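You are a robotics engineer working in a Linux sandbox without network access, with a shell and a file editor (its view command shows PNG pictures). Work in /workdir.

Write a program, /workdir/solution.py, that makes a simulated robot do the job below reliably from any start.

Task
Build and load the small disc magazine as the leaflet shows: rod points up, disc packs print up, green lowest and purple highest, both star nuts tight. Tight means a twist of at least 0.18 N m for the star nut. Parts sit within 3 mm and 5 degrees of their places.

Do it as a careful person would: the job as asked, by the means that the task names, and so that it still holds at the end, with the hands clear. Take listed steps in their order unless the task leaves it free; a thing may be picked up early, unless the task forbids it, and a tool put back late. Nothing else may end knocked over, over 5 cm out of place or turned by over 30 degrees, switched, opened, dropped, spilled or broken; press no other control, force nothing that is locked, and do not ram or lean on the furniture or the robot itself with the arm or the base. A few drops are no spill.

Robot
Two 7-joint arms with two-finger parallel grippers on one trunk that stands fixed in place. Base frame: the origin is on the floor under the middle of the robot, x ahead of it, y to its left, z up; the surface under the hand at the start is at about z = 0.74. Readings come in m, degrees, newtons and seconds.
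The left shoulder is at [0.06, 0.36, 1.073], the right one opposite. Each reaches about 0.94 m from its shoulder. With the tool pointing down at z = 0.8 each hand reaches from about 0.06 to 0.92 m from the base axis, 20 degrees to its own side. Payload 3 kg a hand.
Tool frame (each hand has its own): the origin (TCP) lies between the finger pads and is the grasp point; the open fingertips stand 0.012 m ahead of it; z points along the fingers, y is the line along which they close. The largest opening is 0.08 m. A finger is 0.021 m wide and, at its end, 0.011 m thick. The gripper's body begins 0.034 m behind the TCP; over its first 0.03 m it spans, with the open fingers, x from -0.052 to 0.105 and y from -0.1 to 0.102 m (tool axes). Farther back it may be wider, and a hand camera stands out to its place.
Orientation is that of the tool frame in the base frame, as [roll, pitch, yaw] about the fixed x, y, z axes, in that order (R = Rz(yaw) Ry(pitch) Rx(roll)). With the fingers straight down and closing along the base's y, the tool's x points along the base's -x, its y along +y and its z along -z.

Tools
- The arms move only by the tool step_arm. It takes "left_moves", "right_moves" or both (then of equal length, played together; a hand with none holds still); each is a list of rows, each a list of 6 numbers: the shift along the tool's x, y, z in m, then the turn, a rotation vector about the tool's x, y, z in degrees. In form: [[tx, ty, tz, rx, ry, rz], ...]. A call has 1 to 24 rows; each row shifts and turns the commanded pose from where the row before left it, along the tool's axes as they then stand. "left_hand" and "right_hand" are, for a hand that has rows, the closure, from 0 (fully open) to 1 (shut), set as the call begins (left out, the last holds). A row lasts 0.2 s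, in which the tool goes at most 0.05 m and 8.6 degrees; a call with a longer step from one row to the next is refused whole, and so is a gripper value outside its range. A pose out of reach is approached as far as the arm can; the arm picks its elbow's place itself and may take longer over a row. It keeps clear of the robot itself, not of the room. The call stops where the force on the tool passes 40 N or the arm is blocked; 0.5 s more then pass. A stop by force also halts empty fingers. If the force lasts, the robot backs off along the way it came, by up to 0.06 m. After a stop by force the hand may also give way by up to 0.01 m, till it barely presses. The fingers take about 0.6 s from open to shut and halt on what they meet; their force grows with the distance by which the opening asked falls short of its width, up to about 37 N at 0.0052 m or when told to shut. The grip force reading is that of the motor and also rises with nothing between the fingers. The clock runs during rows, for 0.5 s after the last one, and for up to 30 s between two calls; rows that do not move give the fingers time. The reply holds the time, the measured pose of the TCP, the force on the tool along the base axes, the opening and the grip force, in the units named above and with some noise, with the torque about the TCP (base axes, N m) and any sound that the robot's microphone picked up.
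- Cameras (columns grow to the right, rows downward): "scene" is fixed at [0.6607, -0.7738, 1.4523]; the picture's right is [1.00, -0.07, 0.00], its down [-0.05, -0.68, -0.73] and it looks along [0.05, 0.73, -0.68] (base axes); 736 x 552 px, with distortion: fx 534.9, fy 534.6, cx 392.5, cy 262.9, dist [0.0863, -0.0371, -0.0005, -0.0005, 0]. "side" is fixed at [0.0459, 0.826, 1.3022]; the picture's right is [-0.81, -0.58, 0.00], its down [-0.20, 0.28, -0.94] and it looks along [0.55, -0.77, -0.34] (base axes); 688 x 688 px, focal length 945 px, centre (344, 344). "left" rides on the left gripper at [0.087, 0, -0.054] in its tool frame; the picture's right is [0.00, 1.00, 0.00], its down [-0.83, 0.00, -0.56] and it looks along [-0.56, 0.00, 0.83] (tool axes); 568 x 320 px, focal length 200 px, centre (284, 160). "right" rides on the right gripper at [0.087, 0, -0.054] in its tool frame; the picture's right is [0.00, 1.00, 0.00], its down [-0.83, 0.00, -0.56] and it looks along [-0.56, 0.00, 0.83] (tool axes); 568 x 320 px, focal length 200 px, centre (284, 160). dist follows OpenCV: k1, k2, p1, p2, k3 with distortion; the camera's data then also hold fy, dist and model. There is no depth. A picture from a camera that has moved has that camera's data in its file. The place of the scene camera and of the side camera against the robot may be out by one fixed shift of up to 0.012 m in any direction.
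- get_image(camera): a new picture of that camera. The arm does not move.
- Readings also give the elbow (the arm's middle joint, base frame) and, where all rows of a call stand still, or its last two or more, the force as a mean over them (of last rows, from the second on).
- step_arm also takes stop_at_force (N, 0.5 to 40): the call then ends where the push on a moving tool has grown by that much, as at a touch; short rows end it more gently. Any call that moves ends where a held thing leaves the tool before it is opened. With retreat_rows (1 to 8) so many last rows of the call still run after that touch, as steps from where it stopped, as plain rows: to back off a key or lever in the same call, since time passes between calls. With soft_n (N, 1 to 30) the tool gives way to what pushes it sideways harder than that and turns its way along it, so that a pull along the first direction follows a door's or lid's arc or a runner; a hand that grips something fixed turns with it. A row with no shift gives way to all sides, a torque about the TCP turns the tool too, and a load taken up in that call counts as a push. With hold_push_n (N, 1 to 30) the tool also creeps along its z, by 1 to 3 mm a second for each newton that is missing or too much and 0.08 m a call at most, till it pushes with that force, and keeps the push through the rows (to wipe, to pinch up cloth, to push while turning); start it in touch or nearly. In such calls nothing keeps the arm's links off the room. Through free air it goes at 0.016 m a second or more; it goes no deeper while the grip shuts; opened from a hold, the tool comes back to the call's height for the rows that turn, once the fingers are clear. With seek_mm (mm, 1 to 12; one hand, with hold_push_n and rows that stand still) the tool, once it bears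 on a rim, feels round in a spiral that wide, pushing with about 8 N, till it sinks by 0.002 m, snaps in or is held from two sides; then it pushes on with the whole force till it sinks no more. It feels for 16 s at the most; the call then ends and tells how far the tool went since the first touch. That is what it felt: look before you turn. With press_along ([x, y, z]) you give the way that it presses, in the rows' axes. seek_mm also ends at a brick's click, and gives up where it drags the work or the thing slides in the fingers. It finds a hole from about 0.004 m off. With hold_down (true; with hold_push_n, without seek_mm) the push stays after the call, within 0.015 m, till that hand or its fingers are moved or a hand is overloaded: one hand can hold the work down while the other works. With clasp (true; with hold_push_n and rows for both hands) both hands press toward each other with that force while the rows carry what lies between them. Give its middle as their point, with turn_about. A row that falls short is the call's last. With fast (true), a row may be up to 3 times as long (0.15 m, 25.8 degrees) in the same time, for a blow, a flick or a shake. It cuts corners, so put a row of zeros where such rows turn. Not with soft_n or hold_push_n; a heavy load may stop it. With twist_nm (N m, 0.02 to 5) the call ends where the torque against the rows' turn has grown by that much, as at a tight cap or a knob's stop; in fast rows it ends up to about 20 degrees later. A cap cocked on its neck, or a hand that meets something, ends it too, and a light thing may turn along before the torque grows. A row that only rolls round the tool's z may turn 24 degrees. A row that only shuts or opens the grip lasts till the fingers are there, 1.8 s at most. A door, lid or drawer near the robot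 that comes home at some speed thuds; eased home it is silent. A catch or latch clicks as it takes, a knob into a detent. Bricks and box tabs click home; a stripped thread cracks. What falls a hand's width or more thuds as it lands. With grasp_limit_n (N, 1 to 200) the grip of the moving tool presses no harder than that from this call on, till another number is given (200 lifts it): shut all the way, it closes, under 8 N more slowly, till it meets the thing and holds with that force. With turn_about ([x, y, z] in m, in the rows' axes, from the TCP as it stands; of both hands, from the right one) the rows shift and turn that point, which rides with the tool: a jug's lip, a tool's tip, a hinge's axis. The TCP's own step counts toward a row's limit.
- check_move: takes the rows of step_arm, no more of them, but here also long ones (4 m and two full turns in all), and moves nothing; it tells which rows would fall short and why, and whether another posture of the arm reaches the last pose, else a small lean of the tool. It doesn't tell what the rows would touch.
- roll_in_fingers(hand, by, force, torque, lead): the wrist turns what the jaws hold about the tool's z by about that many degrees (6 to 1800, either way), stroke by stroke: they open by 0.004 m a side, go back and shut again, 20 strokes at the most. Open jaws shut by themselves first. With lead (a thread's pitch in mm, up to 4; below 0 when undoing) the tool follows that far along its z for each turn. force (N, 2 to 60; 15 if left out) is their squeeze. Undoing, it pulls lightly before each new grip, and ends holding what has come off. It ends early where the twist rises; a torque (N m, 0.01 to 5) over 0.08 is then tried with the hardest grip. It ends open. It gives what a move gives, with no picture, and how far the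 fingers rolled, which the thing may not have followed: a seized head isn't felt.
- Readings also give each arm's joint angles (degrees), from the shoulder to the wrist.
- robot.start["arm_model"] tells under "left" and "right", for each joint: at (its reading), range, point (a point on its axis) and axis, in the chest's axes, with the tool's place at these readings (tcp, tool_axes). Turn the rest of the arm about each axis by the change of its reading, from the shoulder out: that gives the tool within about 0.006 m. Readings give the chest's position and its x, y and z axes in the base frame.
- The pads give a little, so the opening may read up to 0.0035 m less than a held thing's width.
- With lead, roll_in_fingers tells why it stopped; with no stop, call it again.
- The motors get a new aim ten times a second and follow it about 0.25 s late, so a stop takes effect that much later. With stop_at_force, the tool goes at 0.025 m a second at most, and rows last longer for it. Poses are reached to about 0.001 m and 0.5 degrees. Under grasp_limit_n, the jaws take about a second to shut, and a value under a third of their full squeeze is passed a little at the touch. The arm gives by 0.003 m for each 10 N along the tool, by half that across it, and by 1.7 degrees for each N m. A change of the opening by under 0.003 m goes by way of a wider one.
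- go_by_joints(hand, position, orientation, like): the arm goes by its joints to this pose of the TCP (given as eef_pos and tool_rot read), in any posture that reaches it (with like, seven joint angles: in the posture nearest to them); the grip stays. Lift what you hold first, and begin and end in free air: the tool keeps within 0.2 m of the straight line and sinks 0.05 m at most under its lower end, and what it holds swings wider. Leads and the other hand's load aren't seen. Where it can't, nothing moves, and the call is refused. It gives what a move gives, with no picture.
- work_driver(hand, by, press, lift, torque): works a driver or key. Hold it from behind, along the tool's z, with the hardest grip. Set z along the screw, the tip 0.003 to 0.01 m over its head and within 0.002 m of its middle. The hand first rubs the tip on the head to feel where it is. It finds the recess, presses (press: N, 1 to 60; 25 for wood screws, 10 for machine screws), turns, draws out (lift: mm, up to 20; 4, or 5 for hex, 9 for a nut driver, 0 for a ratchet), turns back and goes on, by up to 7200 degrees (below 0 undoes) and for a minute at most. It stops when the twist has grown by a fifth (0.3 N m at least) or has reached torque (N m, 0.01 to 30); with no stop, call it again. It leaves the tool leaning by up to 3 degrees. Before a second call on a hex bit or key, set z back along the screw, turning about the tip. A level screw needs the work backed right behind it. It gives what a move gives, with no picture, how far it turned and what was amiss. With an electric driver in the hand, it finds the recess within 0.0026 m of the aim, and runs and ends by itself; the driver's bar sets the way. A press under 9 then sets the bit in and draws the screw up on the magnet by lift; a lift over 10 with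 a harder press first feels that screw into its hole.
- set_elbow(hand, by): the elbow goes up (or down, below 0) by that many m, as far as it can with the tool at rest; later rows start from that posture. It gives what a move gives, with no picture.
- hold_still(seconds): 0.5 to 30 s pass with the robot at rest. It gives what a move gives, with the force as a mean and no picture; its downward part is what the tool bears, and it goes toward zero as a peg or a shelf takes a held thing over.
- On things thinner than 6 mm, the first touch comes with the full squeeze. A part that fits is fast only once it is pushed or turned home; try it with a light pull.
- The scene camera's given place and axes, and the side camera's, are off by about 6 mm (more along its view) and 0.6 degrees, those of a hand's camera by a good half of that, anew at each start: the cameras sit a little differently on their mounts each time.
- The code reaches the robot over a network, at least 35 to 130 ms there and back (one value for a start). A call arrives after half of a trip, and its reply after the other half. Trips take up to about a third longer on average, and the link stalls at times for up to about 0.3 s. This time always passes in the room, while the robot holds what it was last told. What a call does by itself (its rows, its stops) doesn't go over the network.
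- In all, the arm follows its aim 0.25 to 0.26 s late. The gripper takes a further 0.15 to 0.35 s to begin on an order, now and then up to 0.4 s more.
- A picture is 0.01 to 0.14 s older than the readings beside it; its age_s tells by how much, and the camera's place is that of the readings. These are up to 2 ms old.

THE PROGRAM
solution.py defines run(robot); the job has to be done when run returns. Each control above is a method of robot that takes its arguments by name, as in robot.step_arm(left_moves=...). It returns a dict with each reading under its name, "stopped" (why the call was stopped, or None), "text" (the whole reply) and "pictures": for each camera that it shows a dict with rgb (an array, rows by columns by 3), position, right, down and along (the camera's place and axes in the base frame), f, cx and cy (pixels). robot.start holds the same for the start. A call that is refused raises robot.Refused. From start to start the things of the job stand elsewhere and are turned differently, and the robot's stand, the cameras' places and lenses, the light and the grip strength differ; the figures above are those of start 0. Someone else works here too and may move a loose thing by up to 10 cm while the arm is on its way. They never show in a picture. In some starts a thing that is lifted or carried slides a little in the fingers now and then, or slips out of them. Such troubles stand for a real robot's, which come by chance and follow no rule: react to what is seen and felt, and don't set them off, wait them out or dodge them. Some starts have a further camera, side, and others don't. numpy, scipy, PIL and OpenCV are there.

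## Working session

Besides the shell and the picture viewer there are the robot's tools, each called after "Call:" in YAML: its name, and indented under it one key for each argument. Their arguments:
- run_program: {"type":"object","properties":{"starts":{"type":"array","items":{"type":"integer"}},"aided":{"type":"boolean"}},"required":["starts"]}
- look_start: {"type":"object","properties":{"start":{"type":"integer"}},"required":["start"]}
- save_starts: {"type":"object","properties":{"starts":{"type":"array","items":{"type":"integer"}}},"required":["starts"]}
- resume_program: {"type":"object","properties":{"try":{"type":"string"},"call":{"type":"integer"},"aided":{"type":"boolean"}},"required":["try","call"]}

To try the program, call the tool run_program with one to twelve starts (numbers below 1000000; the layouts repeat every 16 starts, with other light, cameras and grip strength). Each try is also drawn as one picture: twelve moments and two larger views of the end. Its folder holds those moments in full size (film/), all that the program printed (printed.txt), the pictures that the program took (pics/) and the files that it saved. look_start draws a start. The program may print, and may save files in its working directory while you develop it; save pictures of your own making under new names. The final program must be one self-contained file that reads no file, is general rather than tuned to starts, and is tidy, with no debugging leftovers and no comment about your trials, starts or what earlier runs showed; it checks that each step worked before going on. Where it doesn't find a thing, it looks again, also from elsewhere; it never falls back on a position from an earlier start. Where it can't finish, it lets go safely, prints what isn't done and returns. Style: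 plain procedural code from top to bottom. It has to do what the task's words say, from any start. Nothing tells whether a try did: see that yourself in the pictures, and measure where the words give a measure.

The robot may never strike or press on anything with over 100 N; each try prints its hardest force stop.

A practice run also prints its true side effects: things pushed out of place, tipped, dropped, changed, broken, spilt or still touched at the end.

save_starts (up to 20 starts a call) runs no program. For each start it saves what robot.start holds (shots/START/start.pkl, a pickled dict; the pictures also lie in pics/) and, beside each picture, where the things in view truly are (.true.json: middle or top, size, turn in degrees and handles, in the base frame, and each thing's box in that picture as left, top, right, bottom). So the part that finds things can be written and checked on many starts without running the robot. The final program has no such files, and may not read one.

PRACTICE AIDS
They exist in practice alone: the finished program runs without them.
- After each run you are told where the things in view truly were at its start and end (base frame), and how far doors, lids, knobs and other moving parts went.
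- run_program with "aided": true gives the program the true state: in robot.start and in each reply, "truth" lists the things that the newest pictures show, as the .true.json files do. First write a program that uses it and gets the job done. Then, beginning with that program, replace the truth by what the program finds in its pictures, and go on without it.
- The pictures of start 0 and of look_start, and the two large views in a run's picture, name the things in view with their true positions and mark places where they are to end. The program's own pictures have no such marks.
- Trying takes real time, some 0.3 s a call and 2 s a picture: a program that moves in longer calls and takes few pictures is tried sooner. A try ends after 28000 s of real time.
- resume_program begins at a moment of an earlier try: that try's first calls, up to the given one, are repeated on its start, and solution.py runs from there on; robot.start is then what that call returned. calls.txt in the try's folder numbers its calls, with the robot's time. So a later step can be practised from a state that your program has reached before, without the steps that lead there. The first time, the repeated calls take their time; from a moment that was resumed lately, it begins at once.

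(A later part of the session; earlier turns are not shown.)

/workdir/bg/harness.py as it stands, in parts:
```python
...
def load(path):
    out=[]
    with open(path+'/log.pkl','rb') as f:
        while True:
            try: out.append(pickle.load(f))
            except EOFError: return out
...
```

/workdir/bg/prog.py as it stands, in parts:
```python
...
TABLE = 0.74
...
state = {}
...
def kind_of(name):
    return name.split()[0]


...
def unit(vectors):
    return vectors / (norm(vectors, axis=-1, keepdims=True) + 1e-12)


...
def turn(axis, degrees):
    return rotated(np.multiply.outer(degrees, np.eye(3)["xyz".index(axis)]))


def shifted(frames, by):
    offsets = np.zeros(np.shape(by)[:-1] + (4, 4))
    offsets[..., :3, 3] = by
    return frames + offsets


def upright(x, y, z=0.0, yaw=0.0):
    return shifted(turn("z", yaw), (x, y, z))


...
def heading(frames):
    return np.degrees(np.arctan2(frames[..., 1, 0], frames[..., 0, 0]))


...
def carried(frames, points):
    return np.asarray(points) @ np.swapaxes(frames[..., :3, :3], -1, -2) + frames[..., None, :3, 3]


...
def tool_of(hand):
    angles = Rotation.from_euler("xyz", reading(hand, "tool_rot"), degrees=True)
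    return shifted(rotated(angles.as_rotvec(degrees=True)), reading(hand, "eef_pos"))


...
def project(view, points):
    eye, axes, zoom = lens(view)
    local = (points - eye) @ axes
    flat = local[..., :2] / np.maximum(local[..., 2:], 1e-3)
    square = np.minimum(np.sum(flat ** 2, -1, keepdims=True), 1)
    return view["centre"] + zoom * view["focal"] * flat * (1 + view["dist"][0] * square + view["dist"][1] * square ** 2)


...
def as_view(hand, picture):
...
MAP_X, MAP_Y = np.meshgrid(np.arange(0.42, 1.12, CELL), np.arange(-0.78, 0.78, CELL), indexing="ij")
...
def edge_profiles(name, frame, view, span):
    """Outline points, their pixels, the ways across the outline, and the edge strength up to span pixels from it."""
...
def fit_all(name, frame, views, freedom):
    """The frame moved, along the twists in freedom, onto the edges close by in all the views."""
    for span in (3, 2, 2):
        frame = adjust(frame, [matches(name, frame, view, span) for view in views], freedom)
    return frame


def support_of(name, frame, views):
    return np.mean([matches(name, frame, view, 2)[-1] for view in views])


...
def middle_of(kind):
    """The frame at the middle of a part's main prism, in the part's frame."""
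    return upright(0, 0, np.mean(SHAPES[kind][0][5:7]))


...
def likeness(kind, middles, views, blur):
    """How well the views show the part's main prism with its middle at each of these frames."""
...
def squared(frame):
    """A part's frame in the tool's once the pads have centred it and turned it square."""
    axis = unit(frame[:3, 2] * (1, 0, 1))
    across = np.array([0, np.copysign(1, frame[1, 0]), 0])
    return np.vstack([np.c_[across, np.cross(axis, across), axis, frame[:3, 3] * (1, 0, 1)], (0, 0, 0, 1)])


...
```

View /workdir/v/a.png

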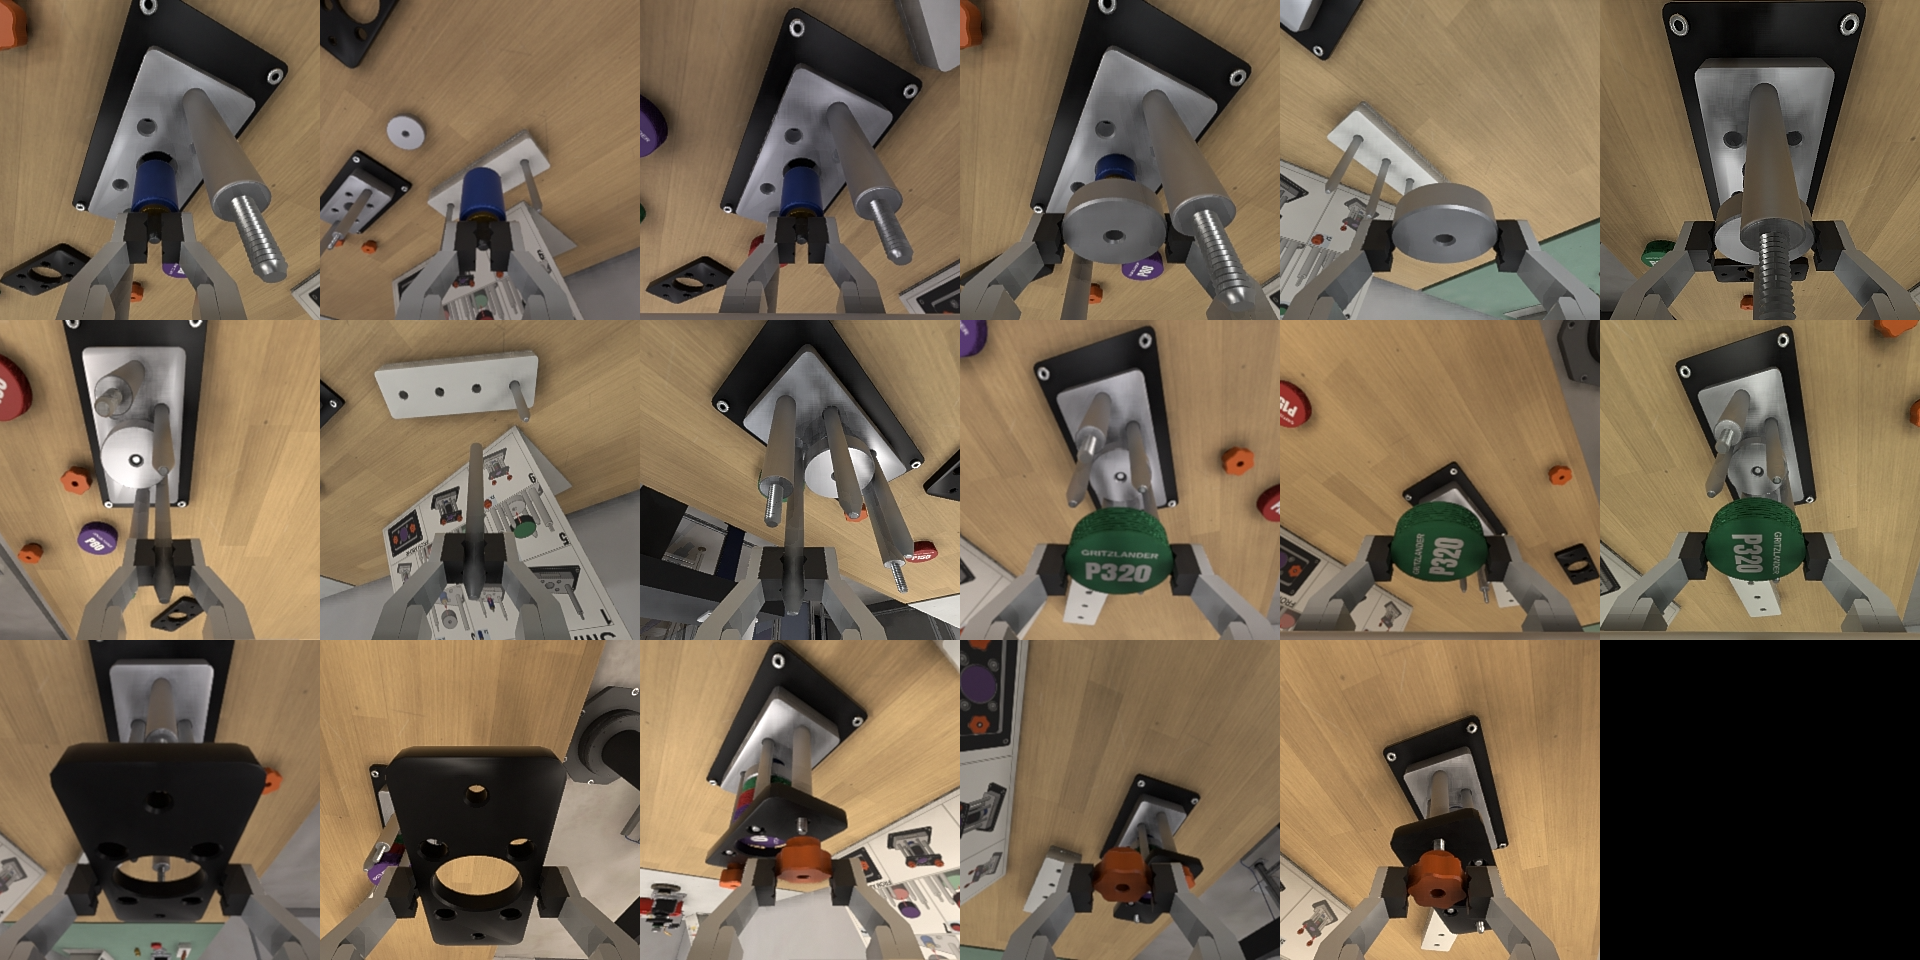

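```bash
cd /workdir && cat > h1.py <<'E'
from rp import *
import sys,time
H=pickle.load(open('v/held.pkl','rb'))
CZ={'rod':.053,'cylinder':.0245,'nut':.009,'plate':.007,'ring':.005}
def setup(o):
    state.clear();state.update({'robot':types.SimpleNamespace(start=o['start']),'mounts':o['mounts'],'reading':o['reading'],'things':{'base':upright(.73,o['by'],TABLE)},'far edge':np.full(MAP_Y.shape[1],1.2)})
    h=o['hand'];v=as_view(h,o['picture']);v['raw']=o['picture']['rgb'];T=tool_of(h);k=o['kind'];t=o['truth']
    F=upright(*t['centre'][:2],t['centre'][2]-CZ.get(k,.0075),heading(T)+90)
    return k,v,T,squared(inv(T)@F)
SLIDES=np.array([shifted(turn('y',p),(x,0,z)) for p in range(-30,31,3) for x in np.arange(-.012,.0121,.0015) for z in np.arange(-.006,.0241,.0015)])
def refit(name,tool,held,view):
    kind=kind_of(name);freedom=np.array([[*.005*tool[:3,0],0,0,0],[*.005*tool[:3,2],0,0,0],[0,0,0,*.1*tool[:3,1]]])
    frames=tool@SLIDES@held
    scores=likeness(kind,frames@middle_of(kind),[view],1.5)
    out=[]
    for f in [tool@held]+list(frames[np.argsort(-scores)[:8]]):
        f=fit_all(name,f,[view],freedom);out.append((support_of(name,f,[view]),f))
    return out
def err(T,F,held):
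    D=inv(T)@F@inv(held);return np.r_[D[0,3]*1000,D[2,3]*1000,np.degrees(np.arctan2(D[0,2],D[2,2]))].round(1)
if __name__=='__main__':
  rng=np.random.default_rng(0)
  for kind in sys.argv[1:]:
    print(kind)
    for o in [o for o in H if o['kind']==kind and o['truth']['tilt']<2][::3 if kind!='rod' else 6]:
        k,v,T,held=setup(o);t0=time.time()
        sl=shifted(turn('y',rng.uniform(-10,10)),(rng.uniform(-5,5)/1000,0,rng.uniform(3,15)/1000))
        r0=refit(k,T,held,v);r=refit(k,T,inv(sl)@held,v);b=max(r,key=lambda x:x[0]);b0=max(r0,key=lambda x:x[0])
        print('  ',o['tag'][4:],'true %.2f'%support_of(k,T@held,[v]),'near %.2f'%r0[0][0],err(T,r0[0][1],held),'best %.2f'%b0[0],err(T,b0[1],held),'| slid %.2f'%support_of(k,T@inv(sl)@held,[v]),'near %.2f'%r[0][0],'best %.2f'%b[0],err(T,b[1],held),'%.1fs'%(time.time()-t0))
E
python h1.py cylinder plate green ring nut rod
```

```text
cylinder
   start17_100 true 0.80 near 0.87 [-1.9  2.3  1.6] best 0.87 [-1.9  2.3  1.6] | slid 0.57 near 0.85 best 0.85 [-2.3  0.6  4.1] 1.6s
   start21_70 true 0.82 near 0.88 [ 1.6  0.1 -1.4] best 0.88 [ 1.6  0.1 -1.4] | slid 0.50 near 0.53 best 0.77 [ 5.7  2.2 -8.3] 1.5s
   start25_92 true 0.84 near 0.95 [ 3.1 -1.  -2.7] best 0.95 [ 3.1 -1.  -2.7] | slid 0.32 near 0.60 best 0.65 [ 10.    7.6 -18. ] 1.5s
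   start34_61 true 0.72 near 0.75 [-6.7  4.7  5.7] best 0.75 [-6.7  4.7  5.7] | slid 0.16 near 0.57 best 0.58 [ 11.8   5.5 -17.9] 1.6s
   start38_70 true 0.88 near 0.90 [ 0.7  0.3 -2.2] best 0.90 [ 0.7  0.3 -2.2] | slid 0.48 near 0.60 best 0.67 [  8.6   7.2 -17.2] 1.7s
   start39_54 true 0.06 near 0.32 [10.  -4.4 -5.9] best 0.36 [ 9.1 -1.3 -5.6] | slid 0.11 near 0.36 best 0.36 [ -1.2 -12.5  10.4] 1.6s
   start42_92 true 0.83 near 0.93 [ 3.4 -1.5 -3.3] best 0.93 [ 3.4 -1.5 -3.3] | slid 0.55 near 0.80 best 0.80 [-0.3 -1.4  1.5] 1.7s
   start43_123 true 0.65 near 0.89 [-3.9  3.9  3.3] best 0.89 [-3.9  3.9  3.3] | slid 0.47 near 0.53 best 0.76 [  8.7   3.  -11.9] 1.6s
   start45_91 true 0.50 near 0.85 [ 3.  -0.9 -1.3] best 0.85 [ 3.  -0.9 -1.3] | slid 0.36 near 0.45 best 0.88 [ 3.9  0.2 -3.4] 1.6s
   start46_96 true 0.71 near 0.77 [ 1.2  0.1 -0.6] best 0.77 [ 1.2  0.1 -0.6] | slid 0.10 near 0.45 best 0.71 [-4.2 11.4  5.4] 1.5s
plate
   start17_137 true 0.69 near 0.70 [-0.8  0.7 -1.9] best 0.72 [-0.8  0.7 -1.9] | slid 0.11 near 0.23 best 0.73 [-0.7  0.6 -1.9] 1.6s
   start21_103 true 0.50 near 0.86 [ 0.1  0.7 -1.5] best 0.86 [ 0.1  0.7 -1.5] | slid 0.06 near 0.21 best 0.85 [ 0.1  0.7 -1.5] 1.6s
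   start25_123 true 0.71 near 0.82 [ 0.5 -0.2 -1.1] best 0.82 [ 0.3  0.  -1.2] | slid 0.07 near 0.07 best 0.82 [ 0.4 -0.1 -1. ] 1.6s
   start34_87 true 0.55 near 0.80 [-0.5 -0.3 -0.6] best 0.80 [-0.5 -0.3 -0.6] | slid 0.04 near 0.38 best 0.80 [-0.6 -0.3 -0.6] 1.7s
   start39_104 true 0.81 near 0.84 [-1.4  1.1 -1.4] best 0.85 [-1.4  1.1 -1.4] | slid 0.06 near 0.06 best 0.85 [-1.4  1.1 -1.4] 1.5s
   start41_185 true 0.68 near 0.79 [ 0.2 -0.4 -1.2] best 0.80 [ 0.2 -0.4 -1.3] | slid 0.03 near 0.16 best 0.82 [ 0.4 -0.5 -1.2] 1.5s
   start43_156 true 0.73 near 0.75 [-1.2  0.8 -1.3] best 0.81 [-1.1  0.8 -1.2] | slid 0.14 near 0.24 best 0.80 [-1.1  0.8 -1.3] 1.5s
   start44_107 true 0.44 near 0.45 [ 1.7 -1.6  1.5] best 0.47 [-12.8   5.4   2.3] | slid 0.22 near 0.36 best 0.48 [-15.6   6.8   2.7] 1.7s
   start46_116 true 0.61 near 0.73 [ 0.   0.6 -1.3] best 0.74 [-0.   0.6 -1.3] | slid 0.12 near 0.18 best 0.76 [-0.1  0.7 -1.3] 1.6s
   start47_164 true 0.81 near 0.84 [-0.1 -0.  -0.8] best 0.84 [-0.1 -0.  -0.8] | slid 0.27 near 0.84 best 0.85 [-0.3  0.1 -0.9] 1.6s
green
   start17_269 true 0.54 near 0.91 [ 1.9 -0.7  0.9] best 0.94 [ 1.9 -0.8  0.9] | slid 0.22 near 0.48 best 0.91 [ 1.9 -0.8  1. ] 1.4s
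   start21_228 true 0.83 near 0.97 [ 0.4  0.3 -0.5] best 0.97 [ 0.4  0.3 -0.5] | slid 0.00 near 0.11 best 1.00 [ 0.4  0.2 -0.5] 1.4s
   start25_257 true 1.00 near 1.00 [ 0.8 -0.4 -0.3] best 1.00 [ 0.8 -0.4 -0.3] | slid 0.03 near 0.07 best 1.00 [ 1.  -0.4 -0.3] 1.3s
   start38_246 true 1.00 near 1.00 [ 0.3  0.1 -0.6] best 1.00 [ 0.3  0.1 -0.6] | slid 0.07 near 0.12 best 1.00 [ 0.3  0.1 -0.6] 1.3s
   start41_327 true 0.92 near 0.97 [ 0.8 -0.5 -0.5] best 1.00 [ 0.7 -0.4 -0.7] | slid 0.03 near 0.03 best 1.00 [ 0.7 -0.4 -0.8] 1.3s
   start43_280 true 0.29 near 1.00 [ 0.9  0.5 -0.6] best 1.00 [ 0.9  0.5 -0.6] | slid 0.00 near 0.00 best 1.00 [ 0.9  0.5 -0.5] 1.3s
   start46_245 true 0.35 near 0.69 [ 0.3  0.8 -0.5] best 0.78 [ 0.1  1.  -0.8] | slid 0.19 near 0.21 best 0.81 [ 1.4 -0.4  0.9] 1.3s
   start47_282 true 1.00 near 1.00 [ 0.2  0.  -0.7] best 1.00 [ 0.2  0.  -0.7] | slid 0.07 near 0.10 best 1.00 [ 0.2  0.  -0.7] 1.3s
ring
   start17_345 true 0.58 near 0.68 [ 0.3 -0.1 -0. ] best 0.68 [ 0.3 -0.1 -0. ] | slid 0.04 near 0.27 best 0.73 [-57.   38.5   3.9] 1.5s
   start21_305 true 0.46 near 0.70 [-0.7  0.2 -0.7] best 0.70 [-0.7  0.2 -0.7] | slid 0.08 near 0.15 best 0.70 [-0.7  0.2 -0.7] 1.6s
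   start38_318 true 0.87 near 0.90 [-0.  -0.3 -0.2] best 0.99 [ 0.2 -0.7  0.1] | slid 0.05 near 0.48 best 0.98 [ 0.2 -0.7  0.1] 1.6s
   start39_320 true 0.59 near 0.70 [-0.1  0.6 -0.5] best 0.70 [-0.1  0.6 -0.5] | slid 0.00 near 0.00 best 0.72 [-2.5 -0.3  1.2] 1.5s
   start45_331 true 0.99 near 0.99 [-0.2  0.2 -0. ] best 0.99 [-0.2  0.2 -0. ] | slid 0.08 near 0.06 best 0.99 [-0.2  0.2 -0. ] 1.4s
   start46_332 true 0.72 near 0.82 [ 0.4  0.  -0.5] best 0.82 [ 0.4  0.  -0.5] | slid 0.34 near 0.32 best 0.82 [ 0.4  0.  -0.5] 1.4s
nut
   start17_368 true 0.74 near 0.83 [ 1.1 -0.8  1.5] best 0.83 [ 1.1 -0.8  1.5] | slid 0.20 near 0.26 best 0.54 [  1.2   2.4 -11.8] 1.4s
   start17_400 true 0.82 near 0.84 [ 3.  -2.4  0.6] best 0.84 [ 3.  -2.4  0.6] | slid 0.13 near 0.19 best 0.88 [ 2.9 -2.3  0.6] 1.4s
   start21_356 true 0.73 near 0.77 [ 1.7 -1.2 -0.7] best 0.81 [ 1.6 -1.1 -0.7] | slid 0.31 near 0.33 best 0.79 [ 1.7 -1.2 -0.7] 1.5s
   start24_316 true 0.45 near 0.89 [ 0.8 -1.4  0.9] best 0.89 [ 0.8 -1.4  0.9] | slid 0.13 near 0.45 best 0.66 [-20.6  20.7  16.1] 1.4s
   start38_369 true 0.66 near 0.73 [ 0.6 -0.3  0.8] best 0.73 [ 0.6 -0.3  0.8] | slid 0.08 near 0.27 best 0.56 [ -2.    7.5 -29.3] 1.4s
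   start39_353 true 0.73 near 0.80 [-0.8  0.4  3.3] best 0.80 [-0.8  0.4  3.3] | slid 0.07 near 0.27 best 0.52 [  1.3   1.2 -10.1] 1.4s
   start43_378 true 0.71 near 0.70 [-0.6 -0.3  2.1] best 0.70 [-0.6 -0.3  2.1] | slid 0.08 near 0.18 best 0.58 [ 1.2  0.7 -9.2] 1.4s
   start45_359 true 0.70 near 0.70 [ 1.2 -0.9  1. ] best 0.70 [ 1.2 -0.9  1. ] | slid 0.17 near 0.32 best 0.48 [  1.    2.2 -12. ] 1.5s
   start46_360 true 0.66 near 0.75 [-0.5  0.7  0.8] best 0.75 [-0.5  0.7  0.8] | slid 0.12 near 0.73 best 0.73 [-0.2  0.4  1.3] 1.5s
   start46_396 true 0.45 near 0.65 [ 0.1 -0.9  2.8] best 0.65 [ 0.1 -0.9  2.8] | slid 0.11 near 0.23 best 0.64 [ -0.5   5.4 -30.7] 1.3s
   start47_401 true 0.78 near 0.78 [ 1.  -0.5  0.3] best 0.78 [ 1.  -0.5  0.3] | slid 0.08 near 0.51 best 0.74 [ 0.8 -0.4  0.6] 1.2s
rod
   start17_165 true 0.81 near 0.87 [ 0.6 -1.1  0.5] best 0.87 [ 0.6 -1.1  0.5] | slid 0.85 near 0.78 best 0.79 [  9.7 -26.7  -6.7] 1.3s
   start17_243 true 0.82 near 0.97 [-1.3  1.5 -0. ] best 0.97 [-1.3  1.5 -0. ] | slid 0.81 near 0.83 best 0.83 [  3.9 -12.2  -5.2] 1.4s
   start21_176 true 0.97 near 0.99 [ 1.3 -0.4 -1.1] best 0.99 [ 1.3 -0.4 -1.1] | slid 0.71 near 0.68 best 0.84 [  1.4 -23.3  -4. ] 1.3s
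   start24_139 true 0.86 near 0.97 [-6.4  2.4  1.8] best 0.97 [-6.4  2.4  1.8] | slid 0.86 near 0.80 best 0.80 [-5.1  7.9 -1.2] 1.5s
   start25_147 true 0.90 near 0.99 [-5.8  2.2  2.1] best 0.99 [-5.8  2.2  2.1] | slid 0.85 near 0.86 best 0.86 [-1.2 -6.  -3.5] 1.5s
   start25_224 true 0.83 near 0.97 [-6.4  4.   3.1] best 0.97 [-6.4  4.   3.1] | slid 0.12 near 0.73 best 0.87 [  4.1  -1.3 -11.2] 1.4s
   start34_152 true 0.78 near 0.91 [-12.5   5.6   5.5] best 0.91 [-12.5   5.6   5.5] | slid 0.73 near 0.66 best 0.71 [  5.1  12.2 -14.7] 1.2s
   start38_181 true 0.88 near 0.90 [-2.4  1.2  0.8] best 0.90 [-2.4  1.2  0.8] | slid 0.71 near 0.83 best 0.83 [-11.9 -13.3   7. ] 1.4s
   start39_165 true 0.79 near 0.92 [-3.4  1.6  1.5] best 0.92 [-3.4  1.6  1.5] | slid 0.46 near 0.54 best 0.83 [-0.6  0.3 -4.3] 1.3s
   start41_211 true 0.96 near 0.97 [-7.7  3.8  3.4] best 0.97 [-7.7  3.8  3.4] | slid 0.84 near 0.67 best 0.81 [-17.8   9.7  19.5] 1.5s
   start41_297 true 0.84 near 0.91 [ 4.9 -0.6 -3.3] best 0.91 [ 4.9 -0.6 -3.3] | slid 0.55 near 0.89 best 0.89 [ 4.3 -0.6 -2.9] 1.3s
   start43_209 true 0.90 near 0.96 [-12.1   6.    5. ] best 0.96 [-12.1   6.    5. ] | slid 0.75 near 0.75 best 0.81 [-7.3 18.6 -3. ] 1.5s
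   start44_133 true 0.88 near 0.96 [-4.7  2.8  2.1] best 0.96 [-4.7  2.8  2.1] | slid 0.69 near 0.75 best 0.87 [ 5.7 -7.8 -7. ] 1.4s
   start45_151 true 0.96 near 0.97 [-4.7  2.3  1.5] best 0.97 [-4.7  2.3  1.5] | slid 0.81 near 0.86 best 0.97 [-4.9  2.3  1.6] 1.5s
   start45_233 true 0.75 near 0.86 [-3.7  1.5  1.1] best 0.86 [-3.7  1.5  1.1] | slid 0.73 near 0.73 best 0.78 [ -0.4 -12.   -4.2] 1.5s
   start46_193 true 0.96 near 0.96 [-3.5  1.6  1.3] best 0.96 [-3.5  1.6  1.3] | slid 0.80 near 0.80 best 0.80 [ 0.1 -2.4 -2.9] 1.5s
   start47_206 true 0.99 near 0.99 [-2.4  1.3  0.9] best 0.99 [-2.4  1.3  0.9] | slid 0.77 near 0.76 best 0.76 [-0.9 -3.8 -0.5] 1.4s
```

```bash
cd /workdir && cat > h2.py <<'E'
from h1 import *
def score(name,F,v):
    p=edge_profiles(name,F,v,1)
    if p is None:return 0
    pts,px,across,st=p
    down=unit(project(v,carried(shifted(F,-.001*UP),pts))-px);w=np.sum(down*across,1)**2
    return float(w@np.sqrt(np.clip(st.max(1),0,20))/max(w.sum(),1))
for kind in sys.argv[1:]:
    res=[]
    for o in [o for o in H if o['kind']==kind and o['truth']['tilt']<2]:
        k,v,T,held=setup(o);F=T@held
        S=np.arange(-.02,.0201,.001);sc=np.array([score(k,shifted(F,s*UP),v) for s in S]);i=sc.argmax()
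        far=sc[np.abs(S-S[i])>.0035].max()
        res.append('%d(%.1f/%.1f/%.1f)'%(round(S[i]*1000),sc[i],sc[19:22].max(),far))
    print(kind,' '.join(res))
E
python h2.py cylinder plate green ring nut rod; cat v/r2.txt | cut -c1-330
```

```text
cylinder -2(3.4/3.3/2.5) -16(1.4/1.0/1.3) -1(3.7/3.7/2.3) -1(2.7/2.7/2.2) -1(3.6/3.6/2.2) -1(3.2/3.2/2.5) -2(3.5/3.4/2.3) -3(2.9/2.7/2.3) 0(3.8/3.8/2.6) -2(3.0/3.0/2.0) -2(3.4/3.4/2.1) -2(2.8/2.6/2.5) 0(3.4/3.4/2.4) -2(2.7/2.6/2.5) 0(3.3/3.3/2.2) -5(1.4/1.1/1.4) -2(3.8/3.8/2.5) -1(2.7/2.7/2.3) -1(3.5/3.5/2.3) -2(2.9/2.6/2.5) -1(3.4/3.4/2.8) -3(3.2/3.1/2.4) -2(3.4/3.3/2.3) -2(3.0/2.9/2.1) -3(3.4/3.1/2.3) -1(2.9/2.9/2.3) -1(3.1/3.1/2.4) -2(2.7/2.7/2.4) -1(3.7/3.7/2.0) -1(2.8/2.8/2.1)
plate 0(2.5/2.5/1.2) -1(3.1/3.1/1.5) 0(3.1/3.1/1.4) -1(2.8/2.8/1.9) 1(3.2/3.2/2.0) 0(3.0/3.0/1.9) 0(2.7/2.7/1.9) -1(2.6/2.6/1.3) 0(2.7/2.7/1.8) 0(3.0/3.0/1.4) -1(2.8/2.8/1.5) 0(3.0/3.0/1.4) 0(3.2/3.2/1.6) 0(2.2/2.2/1.4) 0(2.9/2.9/1.6) 0(2.8/2.8/1.4) 0(3.0/3.0/1.9) -1(3.1/3.1/1.5) 0(3.0/3.0/1.7) 0(3.2/3.2/1.5) 0(2.7/2.7/1.7) 0(2.5/2.5/2.0) -1(3.3/3.3/1.9) 0(2.8/2.8/1.6) 0(2.8/2.8/1.6) -1(3.0/3.0/1.5) 0(3.0/3.0/1.5) 0(3.0/3.0/1.4)
green -1(3.6/3.6/1.4) -1(3.8/3.8/1.6) 0(3.8/3.8/1.8) 0(3.6/3.6/1.9) 1(3.8/3.8/2.0) 0(3.8/3.8/2.1) 0(3.3/3.3/1.5) -1(3.2/3.2/1.7) -1(3.7/3.7/1.8) 0(3.8/3.8/1.8) 0(3.4/3.4/1.8) 0(3.9/3.9/1.7) 0(3.9/3.9/1.7) -1(3.6/3.6/1.5) 0(4.0/4.0/1.9) -1(3.7/3.7/1.8) 0(3.9/3.9/1.7) 0(3.9/3.9/1.6) -1(3.8/3.8/1.7) 0(3.6/3.6/1.5) 0(4.0/4.0/1.5) 0(3.8/3.8/1.6)
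ring 0(2.7/2.7/2.1) 0(2.4/2.4/1.6) 1(3.3/3.3/1.8) 0(3.0/3.0/1.3) 1(3.5/3.5/1.6) 0(3.5/3.5/2.1) 0(3.2/3.2/1.4) 0(3.6/3.6/1.4) 0(3.2/3.2/1.7) 0(3.4/3.4/1.4) 0(3.5/3.5/1.6) 0(3.4/3.4/1.6) 0(3.3/3.3/1.7) 0(3.7/3.7/1.5) 0(2.9/2.9/1.6) 0(3.6/3.6/1.8) 0(3.4/3.4/1.4) 1(3.7/3.7/2.0)
nut 0(2.8/2.8/1.8) -1(3.0/3.0/2.0) 0(2.7/2.7/2.3) 0(3.1/3.1/2.3) 0(2.9/2.9/1.8) 0(3.2/3.2/1.7) 0(3.5/3.5/2.3) 0(3.4/3.4/1.8) 0(3.3/3.3/2.2) 1(3.4/3.4/2.3) 1(3.0/3.0/1.7) 0(3.2/3.2/1.8) 0(3.3/3.3/2.0) 0(2.9/2.9/1.9) 1(3.0/3.0/1.9) 0(3.4/3.4/1.9) 0(2.8/2.8/1.7) -1(3.1/3.1/1.7) 0(3.1/3.1/1.3) 0(3.5/3.5/1.8) -1(3.1/3.1/1.5) 0(3.3/3.3/2.0) 0(3.1/3.1/1.7) 0(3.4/3.4/1.9) -1(2.8/2.8/2.0) 0(3.1/3.1/1.7) -1(2.7/2.7/1.7) 0(2.9/2.9/1.7) 0(3.0/3.0/1.3) 0(3.4/3.4/1.8) -1(3.0/3.0/1.4) 1(3.3/3.3/2.0)
rod -1(2.6/2.6/2.0) -1(2.6/2.6/2.1) 0(2.7/2.7/1.8) 0(3.0/3.0/2.0) -1(2.9/2.9/2.3) 16(1.9/1.6/1.8) -1(3.0/3.0/2.3) -1(3.0/3.0/1.1) -1(3.3/3.3/1.7) 0(2.7/2.7/1.4) 0(2.6/2.6/2.2) 0(2.9/2.9/1.9) 0(2.8/2.8/1.4) -1(2.0/2.0/1.4) 0(2.8/2.8/1.5) -1(2.1/2.1/1.4) 2(2.8/2.8/2.2) -1(3.1/3.1/2.1) 0(3.0/3.0/2.6) -1(3.2/3.2/2.1) 2(3.3/2.8/2.1) -1(2.0/2.0/1.0) 0(3.0/3.0/1.8) 0(2.5/2.5/1.5) 0(2.2/2.2/2.0) 16(1.8/1.5/1.6) 0(2.1/2.1/1.7) -1(2.4/2.4/2.1) -1(2.2/2.2/1.4) 0(1.8/1.8/1.2) -1(2.4/2.4/1.4) 0(1.7/1.7/1.1) 0(3.0/3.0/2.8) 0(2.5/2.5/2.0) 0(2.5/2.5/2.2) 0(3.2/3.2/2.1) 0(2.7/2.7/2.2) 16(2.1/1.6/1.9) 0(2.7/2.7/1.8) 1(2.5/2.5/1.1) -1(2.7/2.7/1.7) -1(1.7/1.7/1.2) 0(2.5/2.5/1.7) -1(1.6/1.6/1.1) 0(2.7/2.7/1.9) 0(2.0/2.0/1.5) 0(2.4/2.4/2.0) 1(1.9/1.9/1.1) 0(2.8/2.8/1.4) 0(1.7/1.7/1.4) 1(2.9/2.9/2.1) 1(2.4/2.4/2.0) 0(2.4/2.4/2.0) 0(2.1/2.1/1.1) 0(2.3/2.3/1.2) 15(1.9/1.8/1.8) 0(2.5/2.5/1.4) 0(2.6/2.6/2.5) 0(2.5/2.5/1.5) 1(2.5/2.5/1.5) -2(2.6/2.3/1.5) -1(2.0/2.0/1.1) 2(2.8/2.7/2.5) -1(2.9/2.9/1.7) 5(3.1/2.9/2.9) 0(2.9/2.9/1.2) 0(3.2/3.2/2.9) 0(2.9/2.9/2.1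) 0(3.5/3.5/1.6) 20(2.0/1.5/1.5) 0(3.6/3.6/1.8) -1(2.9/2.9/1.4) -1(2.8/2.8/2.0) 0(3.0/3.0/1.4) 1(3.2/3.2/2.2) 0(1.6/1.6/1.3) 3(2.7/2.5/2.2) 16(2.1/1.7/1.9) 0(3.3/3.3/2.7) 1(2.6/2.6/1.4) 0(3.5/3.5/1.7) 0(2.7/2.7/2.5) 0(3.1/3.1/2.3) -1(1.6/1.6/1.3) 0(2.4/2.4/2.2) 0(2.7/2.7/2.2) 2(2.8/2.7/2.4) 0(2.9/2.9/1.1) 0(2.8/2.8/2.1) 0(3.0/3.0/1.5) 0(2.9/2.9/2.1) 20(1.8/1.6/1.6) 0(3.1/3.1/2.2) -1(2.9/2.9/1.0) 0(2.9/2.9/2.2) 0(2.6/2.6/2.0) 0(3.1/3.1/2.2) -1(3.0/3.0/2.3) -1(2.9/2.9/2.5) 14(2.0/1.6/1.9) 0(3.3/3.3/2.8) 0(3.0/3.0/1.3)
0 23 SHIFT cylinder:l e2.4 l15 y-30>l15 y-50 to [0.62 0.33]; SHIFT green:r e2.9 l15 y26>l15 y49 to [ 0.75 -0.36]; SHIFT nut 1:r e3.0 l10 y10>l10 y49 to [ 0.61 -0.38]
1 41 SHIFT plate:l e2.5 l25 y-32>l25 y-70 to [0.62 0.02]; SHIFT ring:r e2.5 l0 y8>l0 y60 to [ 0.65 -0.19]; SHIFT nut 1:r e3.2 l0 y37>l0 y70 to [ 0.68 -0.03]; SHIFT nut 2:r e2.4 l20 y25>l20 y90 to [0.6  0.11]; red:r e1.5 l25 y57>l25 y85
2 8 SHIFT nut 1:r e3.0 l10 y55>l10 y70 to [ 0.62 -0.12]
3 10 SHIFT green:r e2.3 l25 y6>l25 y49 to [ 0.62 -0.33]; SHIFT nut 1:l e2.8 l10 y-31>l10 y-90 to [ 0.62 -0.19]
4 34 STUCK There is no way to take the plate.
5 11 SHIFT nut 1:l e3.0 l0 y-9>l0 y-50 to [0.62 0.3 ]; SHIFT nut 2:l e2.3 l20 y-21>l20 y-90 to [ 0.62 -0.18]
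6 27 SHIFT plate:r e2.0 l25 y44>l25 y90 to [0.65 0.21]; SHIFT nut 1:r e2.6 l20 y-7>l20 y90 to [0.63 0.21]; SHIFT nut 2:r e3.0 l10 y30>l10 y90 to [0.62 0.12]
7 11 rod 1:l e1.4 l35 y-36>l35 y-75
8 11 SHIFT nut 2:r e2.0 l40 y157>l40 y30 to [ 0.68 -0.48]
```

```bash
cd /workdir && for k in cylinder plate rod green red purple ring nut; do echo -n "$k: "; grep -h "DBG seated $k" runs/020_*/dbg.txt | awk '{printf "%s ", $NF}'; echo; done; grep -h "DBG lower" runs/020_*/dbg.txt | awk '{k=$4; c=($4=="rod"||$4=="nut")?$6:$5; if(c==0)n[k]++; t[k]++} END{for(k in n)print k,n[k],t[k]}'; sed -n '/plan rod/,$p' runs/020_start57/dbg.txt | cut -c1-170 | sed -n '1,60p'
```

```text
cylinder: 0.68 0.65 0.66 0.67 0.66 0.67 
plate: 0.62 0.74 0.61 0.71 0.82 0.75 0.68 
rod: 0.68 0.57 0.37 0.76 0.58 0.65 0.61 0.66 0.79 0.67 0.67 0.16 
green: 0.53 0.8 
red: 0.73 0.73 
purple: 0.75 0.77 
ring: 0.99 0.77 
nut: 0.8 0.8 0.68 
rod 13 30
nut 3 3
purple 2 2
red 2 2
plate 7 14
ring 2 6
cylinder 6 12
green 2 2
[273] DBG plan rod 1 right 3.25 [ 0.721  0.013  0.838  0.    -0.    71.997] [ 0.748 -0.104  0.841  0.    -0.    89.999] False t 567.6
[275] DBG measure rod 1 [-0.8  0.4] 0.99
[278] DBG measure rod 1 [-0.2 -0.3] 0.95
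[283] DBG grip rod 1 right 0.0093 [-0.1 -0.  90.6] [-0.7, -0.1, -0.3]
[289] DBG lower rod 1 0 True [ 0.  -0.8 -0.1] lowest -4.0 [0.0, 0.7, 0.9]
[293] DBG seated rod 1 0.67
[293] DBG plan rod 2 right 3.12 [ 0.734  0.057  0.839  4.414 -2.349 61.979] [ 0.748 -0.155  0.842  4.33  -2.5   59.999] False t 596.9
[295] DBG measure rod 2 [0.3 0.1] 0.97
[298] DBG measure rod 2 [ 0.  -0.1] 0.91
[304] DBG grip rod 2 right 0.0091 [ 8.3 -0.  90. ] [0.0, 0.0, 0.3]
[314] DBG lower rod 2 0 True [ 0.3 -0.7 -0.8] lowest -4.0 [-0.4, -0.5, 0.0]
[318] DBG seated rod 2 0.67
[318] DBG plan rod 3 right 2.81 [  0.749   0.101   0.84    9.017 -11.987  36.953] [  0.712  -0.104   0.843  10.606 -10.607  44.999] False t 633.7
[320] DBG measure rod 3 [0.4 0.7] 0.91
[323] DBG measure rod 3 [-0.4 -0.2] 0.92
[331] DBG grip rod 3 right 0.0091 [23.3 -0.  89.3] [0.8, 0.4, -0.2]
[337] DBG lower rod 3 0 True [ 4.8 -1.9 33.2] lowest -4.0 [-0.1, -0.8, 1.9]
[344] DBG lower rod 3 1 False [-0.9 -0.4 -2.4] lowest -4.0 [-1.9, -0.5, 1.8]
[348] DBG seated rod 3 0.16
[348] The rod 3 is not seen where it should be.
[360] DBG search rod 3 [ 0.712 -0.104  0.797] [0.52 0.44 0.63 0.42 0.22 0.34] [ 0.6904 -0.1148  0.7664] [-0.002  1.    -0.   ]
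[360] DBG FOUND rod 3 [ 0.6904 -0.1148  0.7664] tilt 90.0 truth [{'centre': [0.699, -0.055, 0.753], 'yaw': -68.0, 'tilt': 90, 'foot_top_z': [0.746, 0.76]}]
[360] DBG drag rod 3 right [  0.688  -0.113   0.787 -25.5   -44.167 150.   ] [-0.078  0.045  0.   ]
[362] DBG measure rod 3 [-0. -3.] 0.43
[362] The rod 3 is not seen where it should be.
[375] DBG search rod 3 [ 0.69  -0.115  0.766] [0.58 0.41 0.45 0.4  0.18 0.21] [ 0.7007 -0.0537  0.7506] [-0.93  -0.346 -0.121]
[387] DBG search rod 3 [ 0.701 -0.054  0.751] [0.49 0.57 0.45 0.42 0.25 0.2 ] [ 0.6905 -0.1083  0.766 ] [-0.001  1.     0.   ]
[399] DBG search rod 3 [ 0.691 -0.108  0.766] [0.53 0.44 0.45 0.42 0.25 0.24] [ 0.7025 -0.0536  0.75  ] [0.924 0.383 0.   ]
[411] DBG search rod 3 [ 0.703 -0.054  0.75 ] [0.5  0.58 0.58 0.46 0.24 0.17] [ 0.6905 -0.1048  0.766 ] [-0.002  1.     0.   ]
[423] DBG search rod 3 [ 0.69  -0.105  0.766] [0.54 0.47 0.56 0.46 0.25 0.28] [ 0.6903 -0.1071  0.7661] [-0.002  1.     0.   ]
[445] DBG search rod 3 [ 1.    -0.279  0.753] [0.8  0.76 0.76 0.73 0.03 0.08] [ 1.0361 -0.2548  0.81  ] [-0.003 -1.    -0.   ]
[457] DBG search rod 3 [ 1.036 -0.255  0.81 ] [0.76 0.76 0.79 0.78 0.11 0.06] [ 1.0097 -0.2536  0.7582] [-0.019 -1.     0.   ]
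[457] DBG FOUND rod 3 [ 1.0097 -0.2536  0.7582] tilt 90.0 truth [{'centre': [0.748, -0.156, 0.801], 'yaw': -110.0, 'tilt': 0, 'foot_top_z': [0.748, 0.854]}]
[457] There is no way to take the rod. Not fitted: rod, rod, green, red, purple, ring, nut, nut.
[458] DBG real time 1886 cwd /workdir/runs/020_start57
```

```bash
cd /workdir && ls && cat mk.sh && wc -l p?.py prog.py && cat v/r2.txt | tail -60 && ps aux | grep python | head
```

```text
__pycache__
ba0.py
bg
c1.py
c2.py
c3.py
c4.py
c5.py
c6.py
c7.py
cases
cases.py
data.py
dev.py
dev_solution.py
devlib.py
ed.py
exp1.py
exp2.py
exp3.py
geo.py
h1.py
h2.py
handviz.py
harness.py
lost.py
mk.sh
mkheld.py
modes.json
motion.py
moved.py
old
ortho.py
p1.py
p2.py
p3.py
p4.py
p5.py
p6.py
pics
pp.py
prog.py
prog_v1.py
rp.py
runs
safe_v1.py
sheet.py
shots
showlog.py
sl.py
slides.py
slides2.py
solution.py
start0
t.py
t1.py
t10.py
t11.py
t12.py
t13.py
t14.py
t15.py
t16.py
t2.py
t3.py
t4.py
t5.py
t6.py
t7.py
t8.py
t9.py
tab.py
touches.py
v
viz.py
#!/bin/sh
cd /workdir; cat p[0-9].py > prog.py
   329 p1.py
   179 p2.py
   201 p3.py
   316 p4.py
   283 p5.py
   271 p6.py
     7 pp.py
  1579 prog.py
  3165 total
0 23 SHIFT cylinder:l e2.4 l15 y-30>l15 y-50 to [0.62 0.33]; SHIFT green:r e2.9 l15 y26>l15 y49 to [ 0.75 -0.36]; SHIFT nut 1:r e3.0 l10 y10>l10 y49 to [ 0.61 -0.38]
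1 41 SHIFT plate:l e2.5 l25 y-32>l25 y-70 to [0.62 0.02]; SHIFT ring:r e2.5 l0 y8>l0 y60 to [ 0.65 -0.19]; SHIFT nut 1:r e3.2 l0 y37>l0 y70 to [ 0.68 -0.03]; SHIFT nut 2:r e2.4 l20 y25>l20 y90 to [0.6  0.11]; red:r e1.5 l25 y57>l25 y85
2 8 SHIFT nut 1:r e3.0 l10 y55>l10 y70 to [ 0.62 -0.12]
3 10 SHIFT green:r e2.3 l25 y6>l25 y49 to [ 0.62 -0.33]; SHIFT nut 1:l e2.8 l10 y-31>l10 y-90 to [ 0.62 -0.19]
4 34 STUCK There is no way to take the plate.
5 11 SHIFT nut 1:l e3.0 l0 y-9>l0 y-50 to [0.62 0.3 ]; SHIFT nut 2:l e2.3 l20 y-21>l20 y-90 to [ 0.62 -0.18]
6 27 SHIFT plate:r e2.0 l25 y44>l25 y90 to [0.65 0.21]; SHIFT nut 1:r e2.6 l20 y-7>l20 y90 to [0.63 0.21]; SHIFT nut 2:r e3.0 l10 y30>l10 y90 to [0.62 0.12]
7 11 rod 1:l e1.4 l35 y-36>l35 y-75
8 11 SHIFT nut 2:r e2.0 l40 y157>l40 y30 to [ 0.68 -0.48]
9 61 SHIFT cylinder:l e3.2 l0 y-51>l0 y-70 to [0.62 0.12]; SHIFT plate:l e3.2 l0 y-59>l0 y-70 to [0.62 0.14]; DRAG ring 0 [-0.   -0.09  0.  ] [ 2. -6. 15.]; DRAG green 0.08 [-0.   -0.06  0.  ] [ -7. -30. 165.]; SHIFT green:r e1.4 l25 y39>l25 y90 to [0.62 0.23]; rod 1:l e1.4 l35 y-54>l35 y-75; SHIFT green:l e3.2 l0 y-60>l0 y-70 to [0.62 0.15]
10 7 SHIFT green:r e2.3 l5 y176>l5 y50 to [ 0.78 -0.27]
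11 15 SHIFT cylinder:l e2.5 l30 y-23>l30 y-90 to [ 0.6  -0.18]
agent     6139  0.0  0.0   4320  2648 ?        S    13:27   0:00 grep python
```

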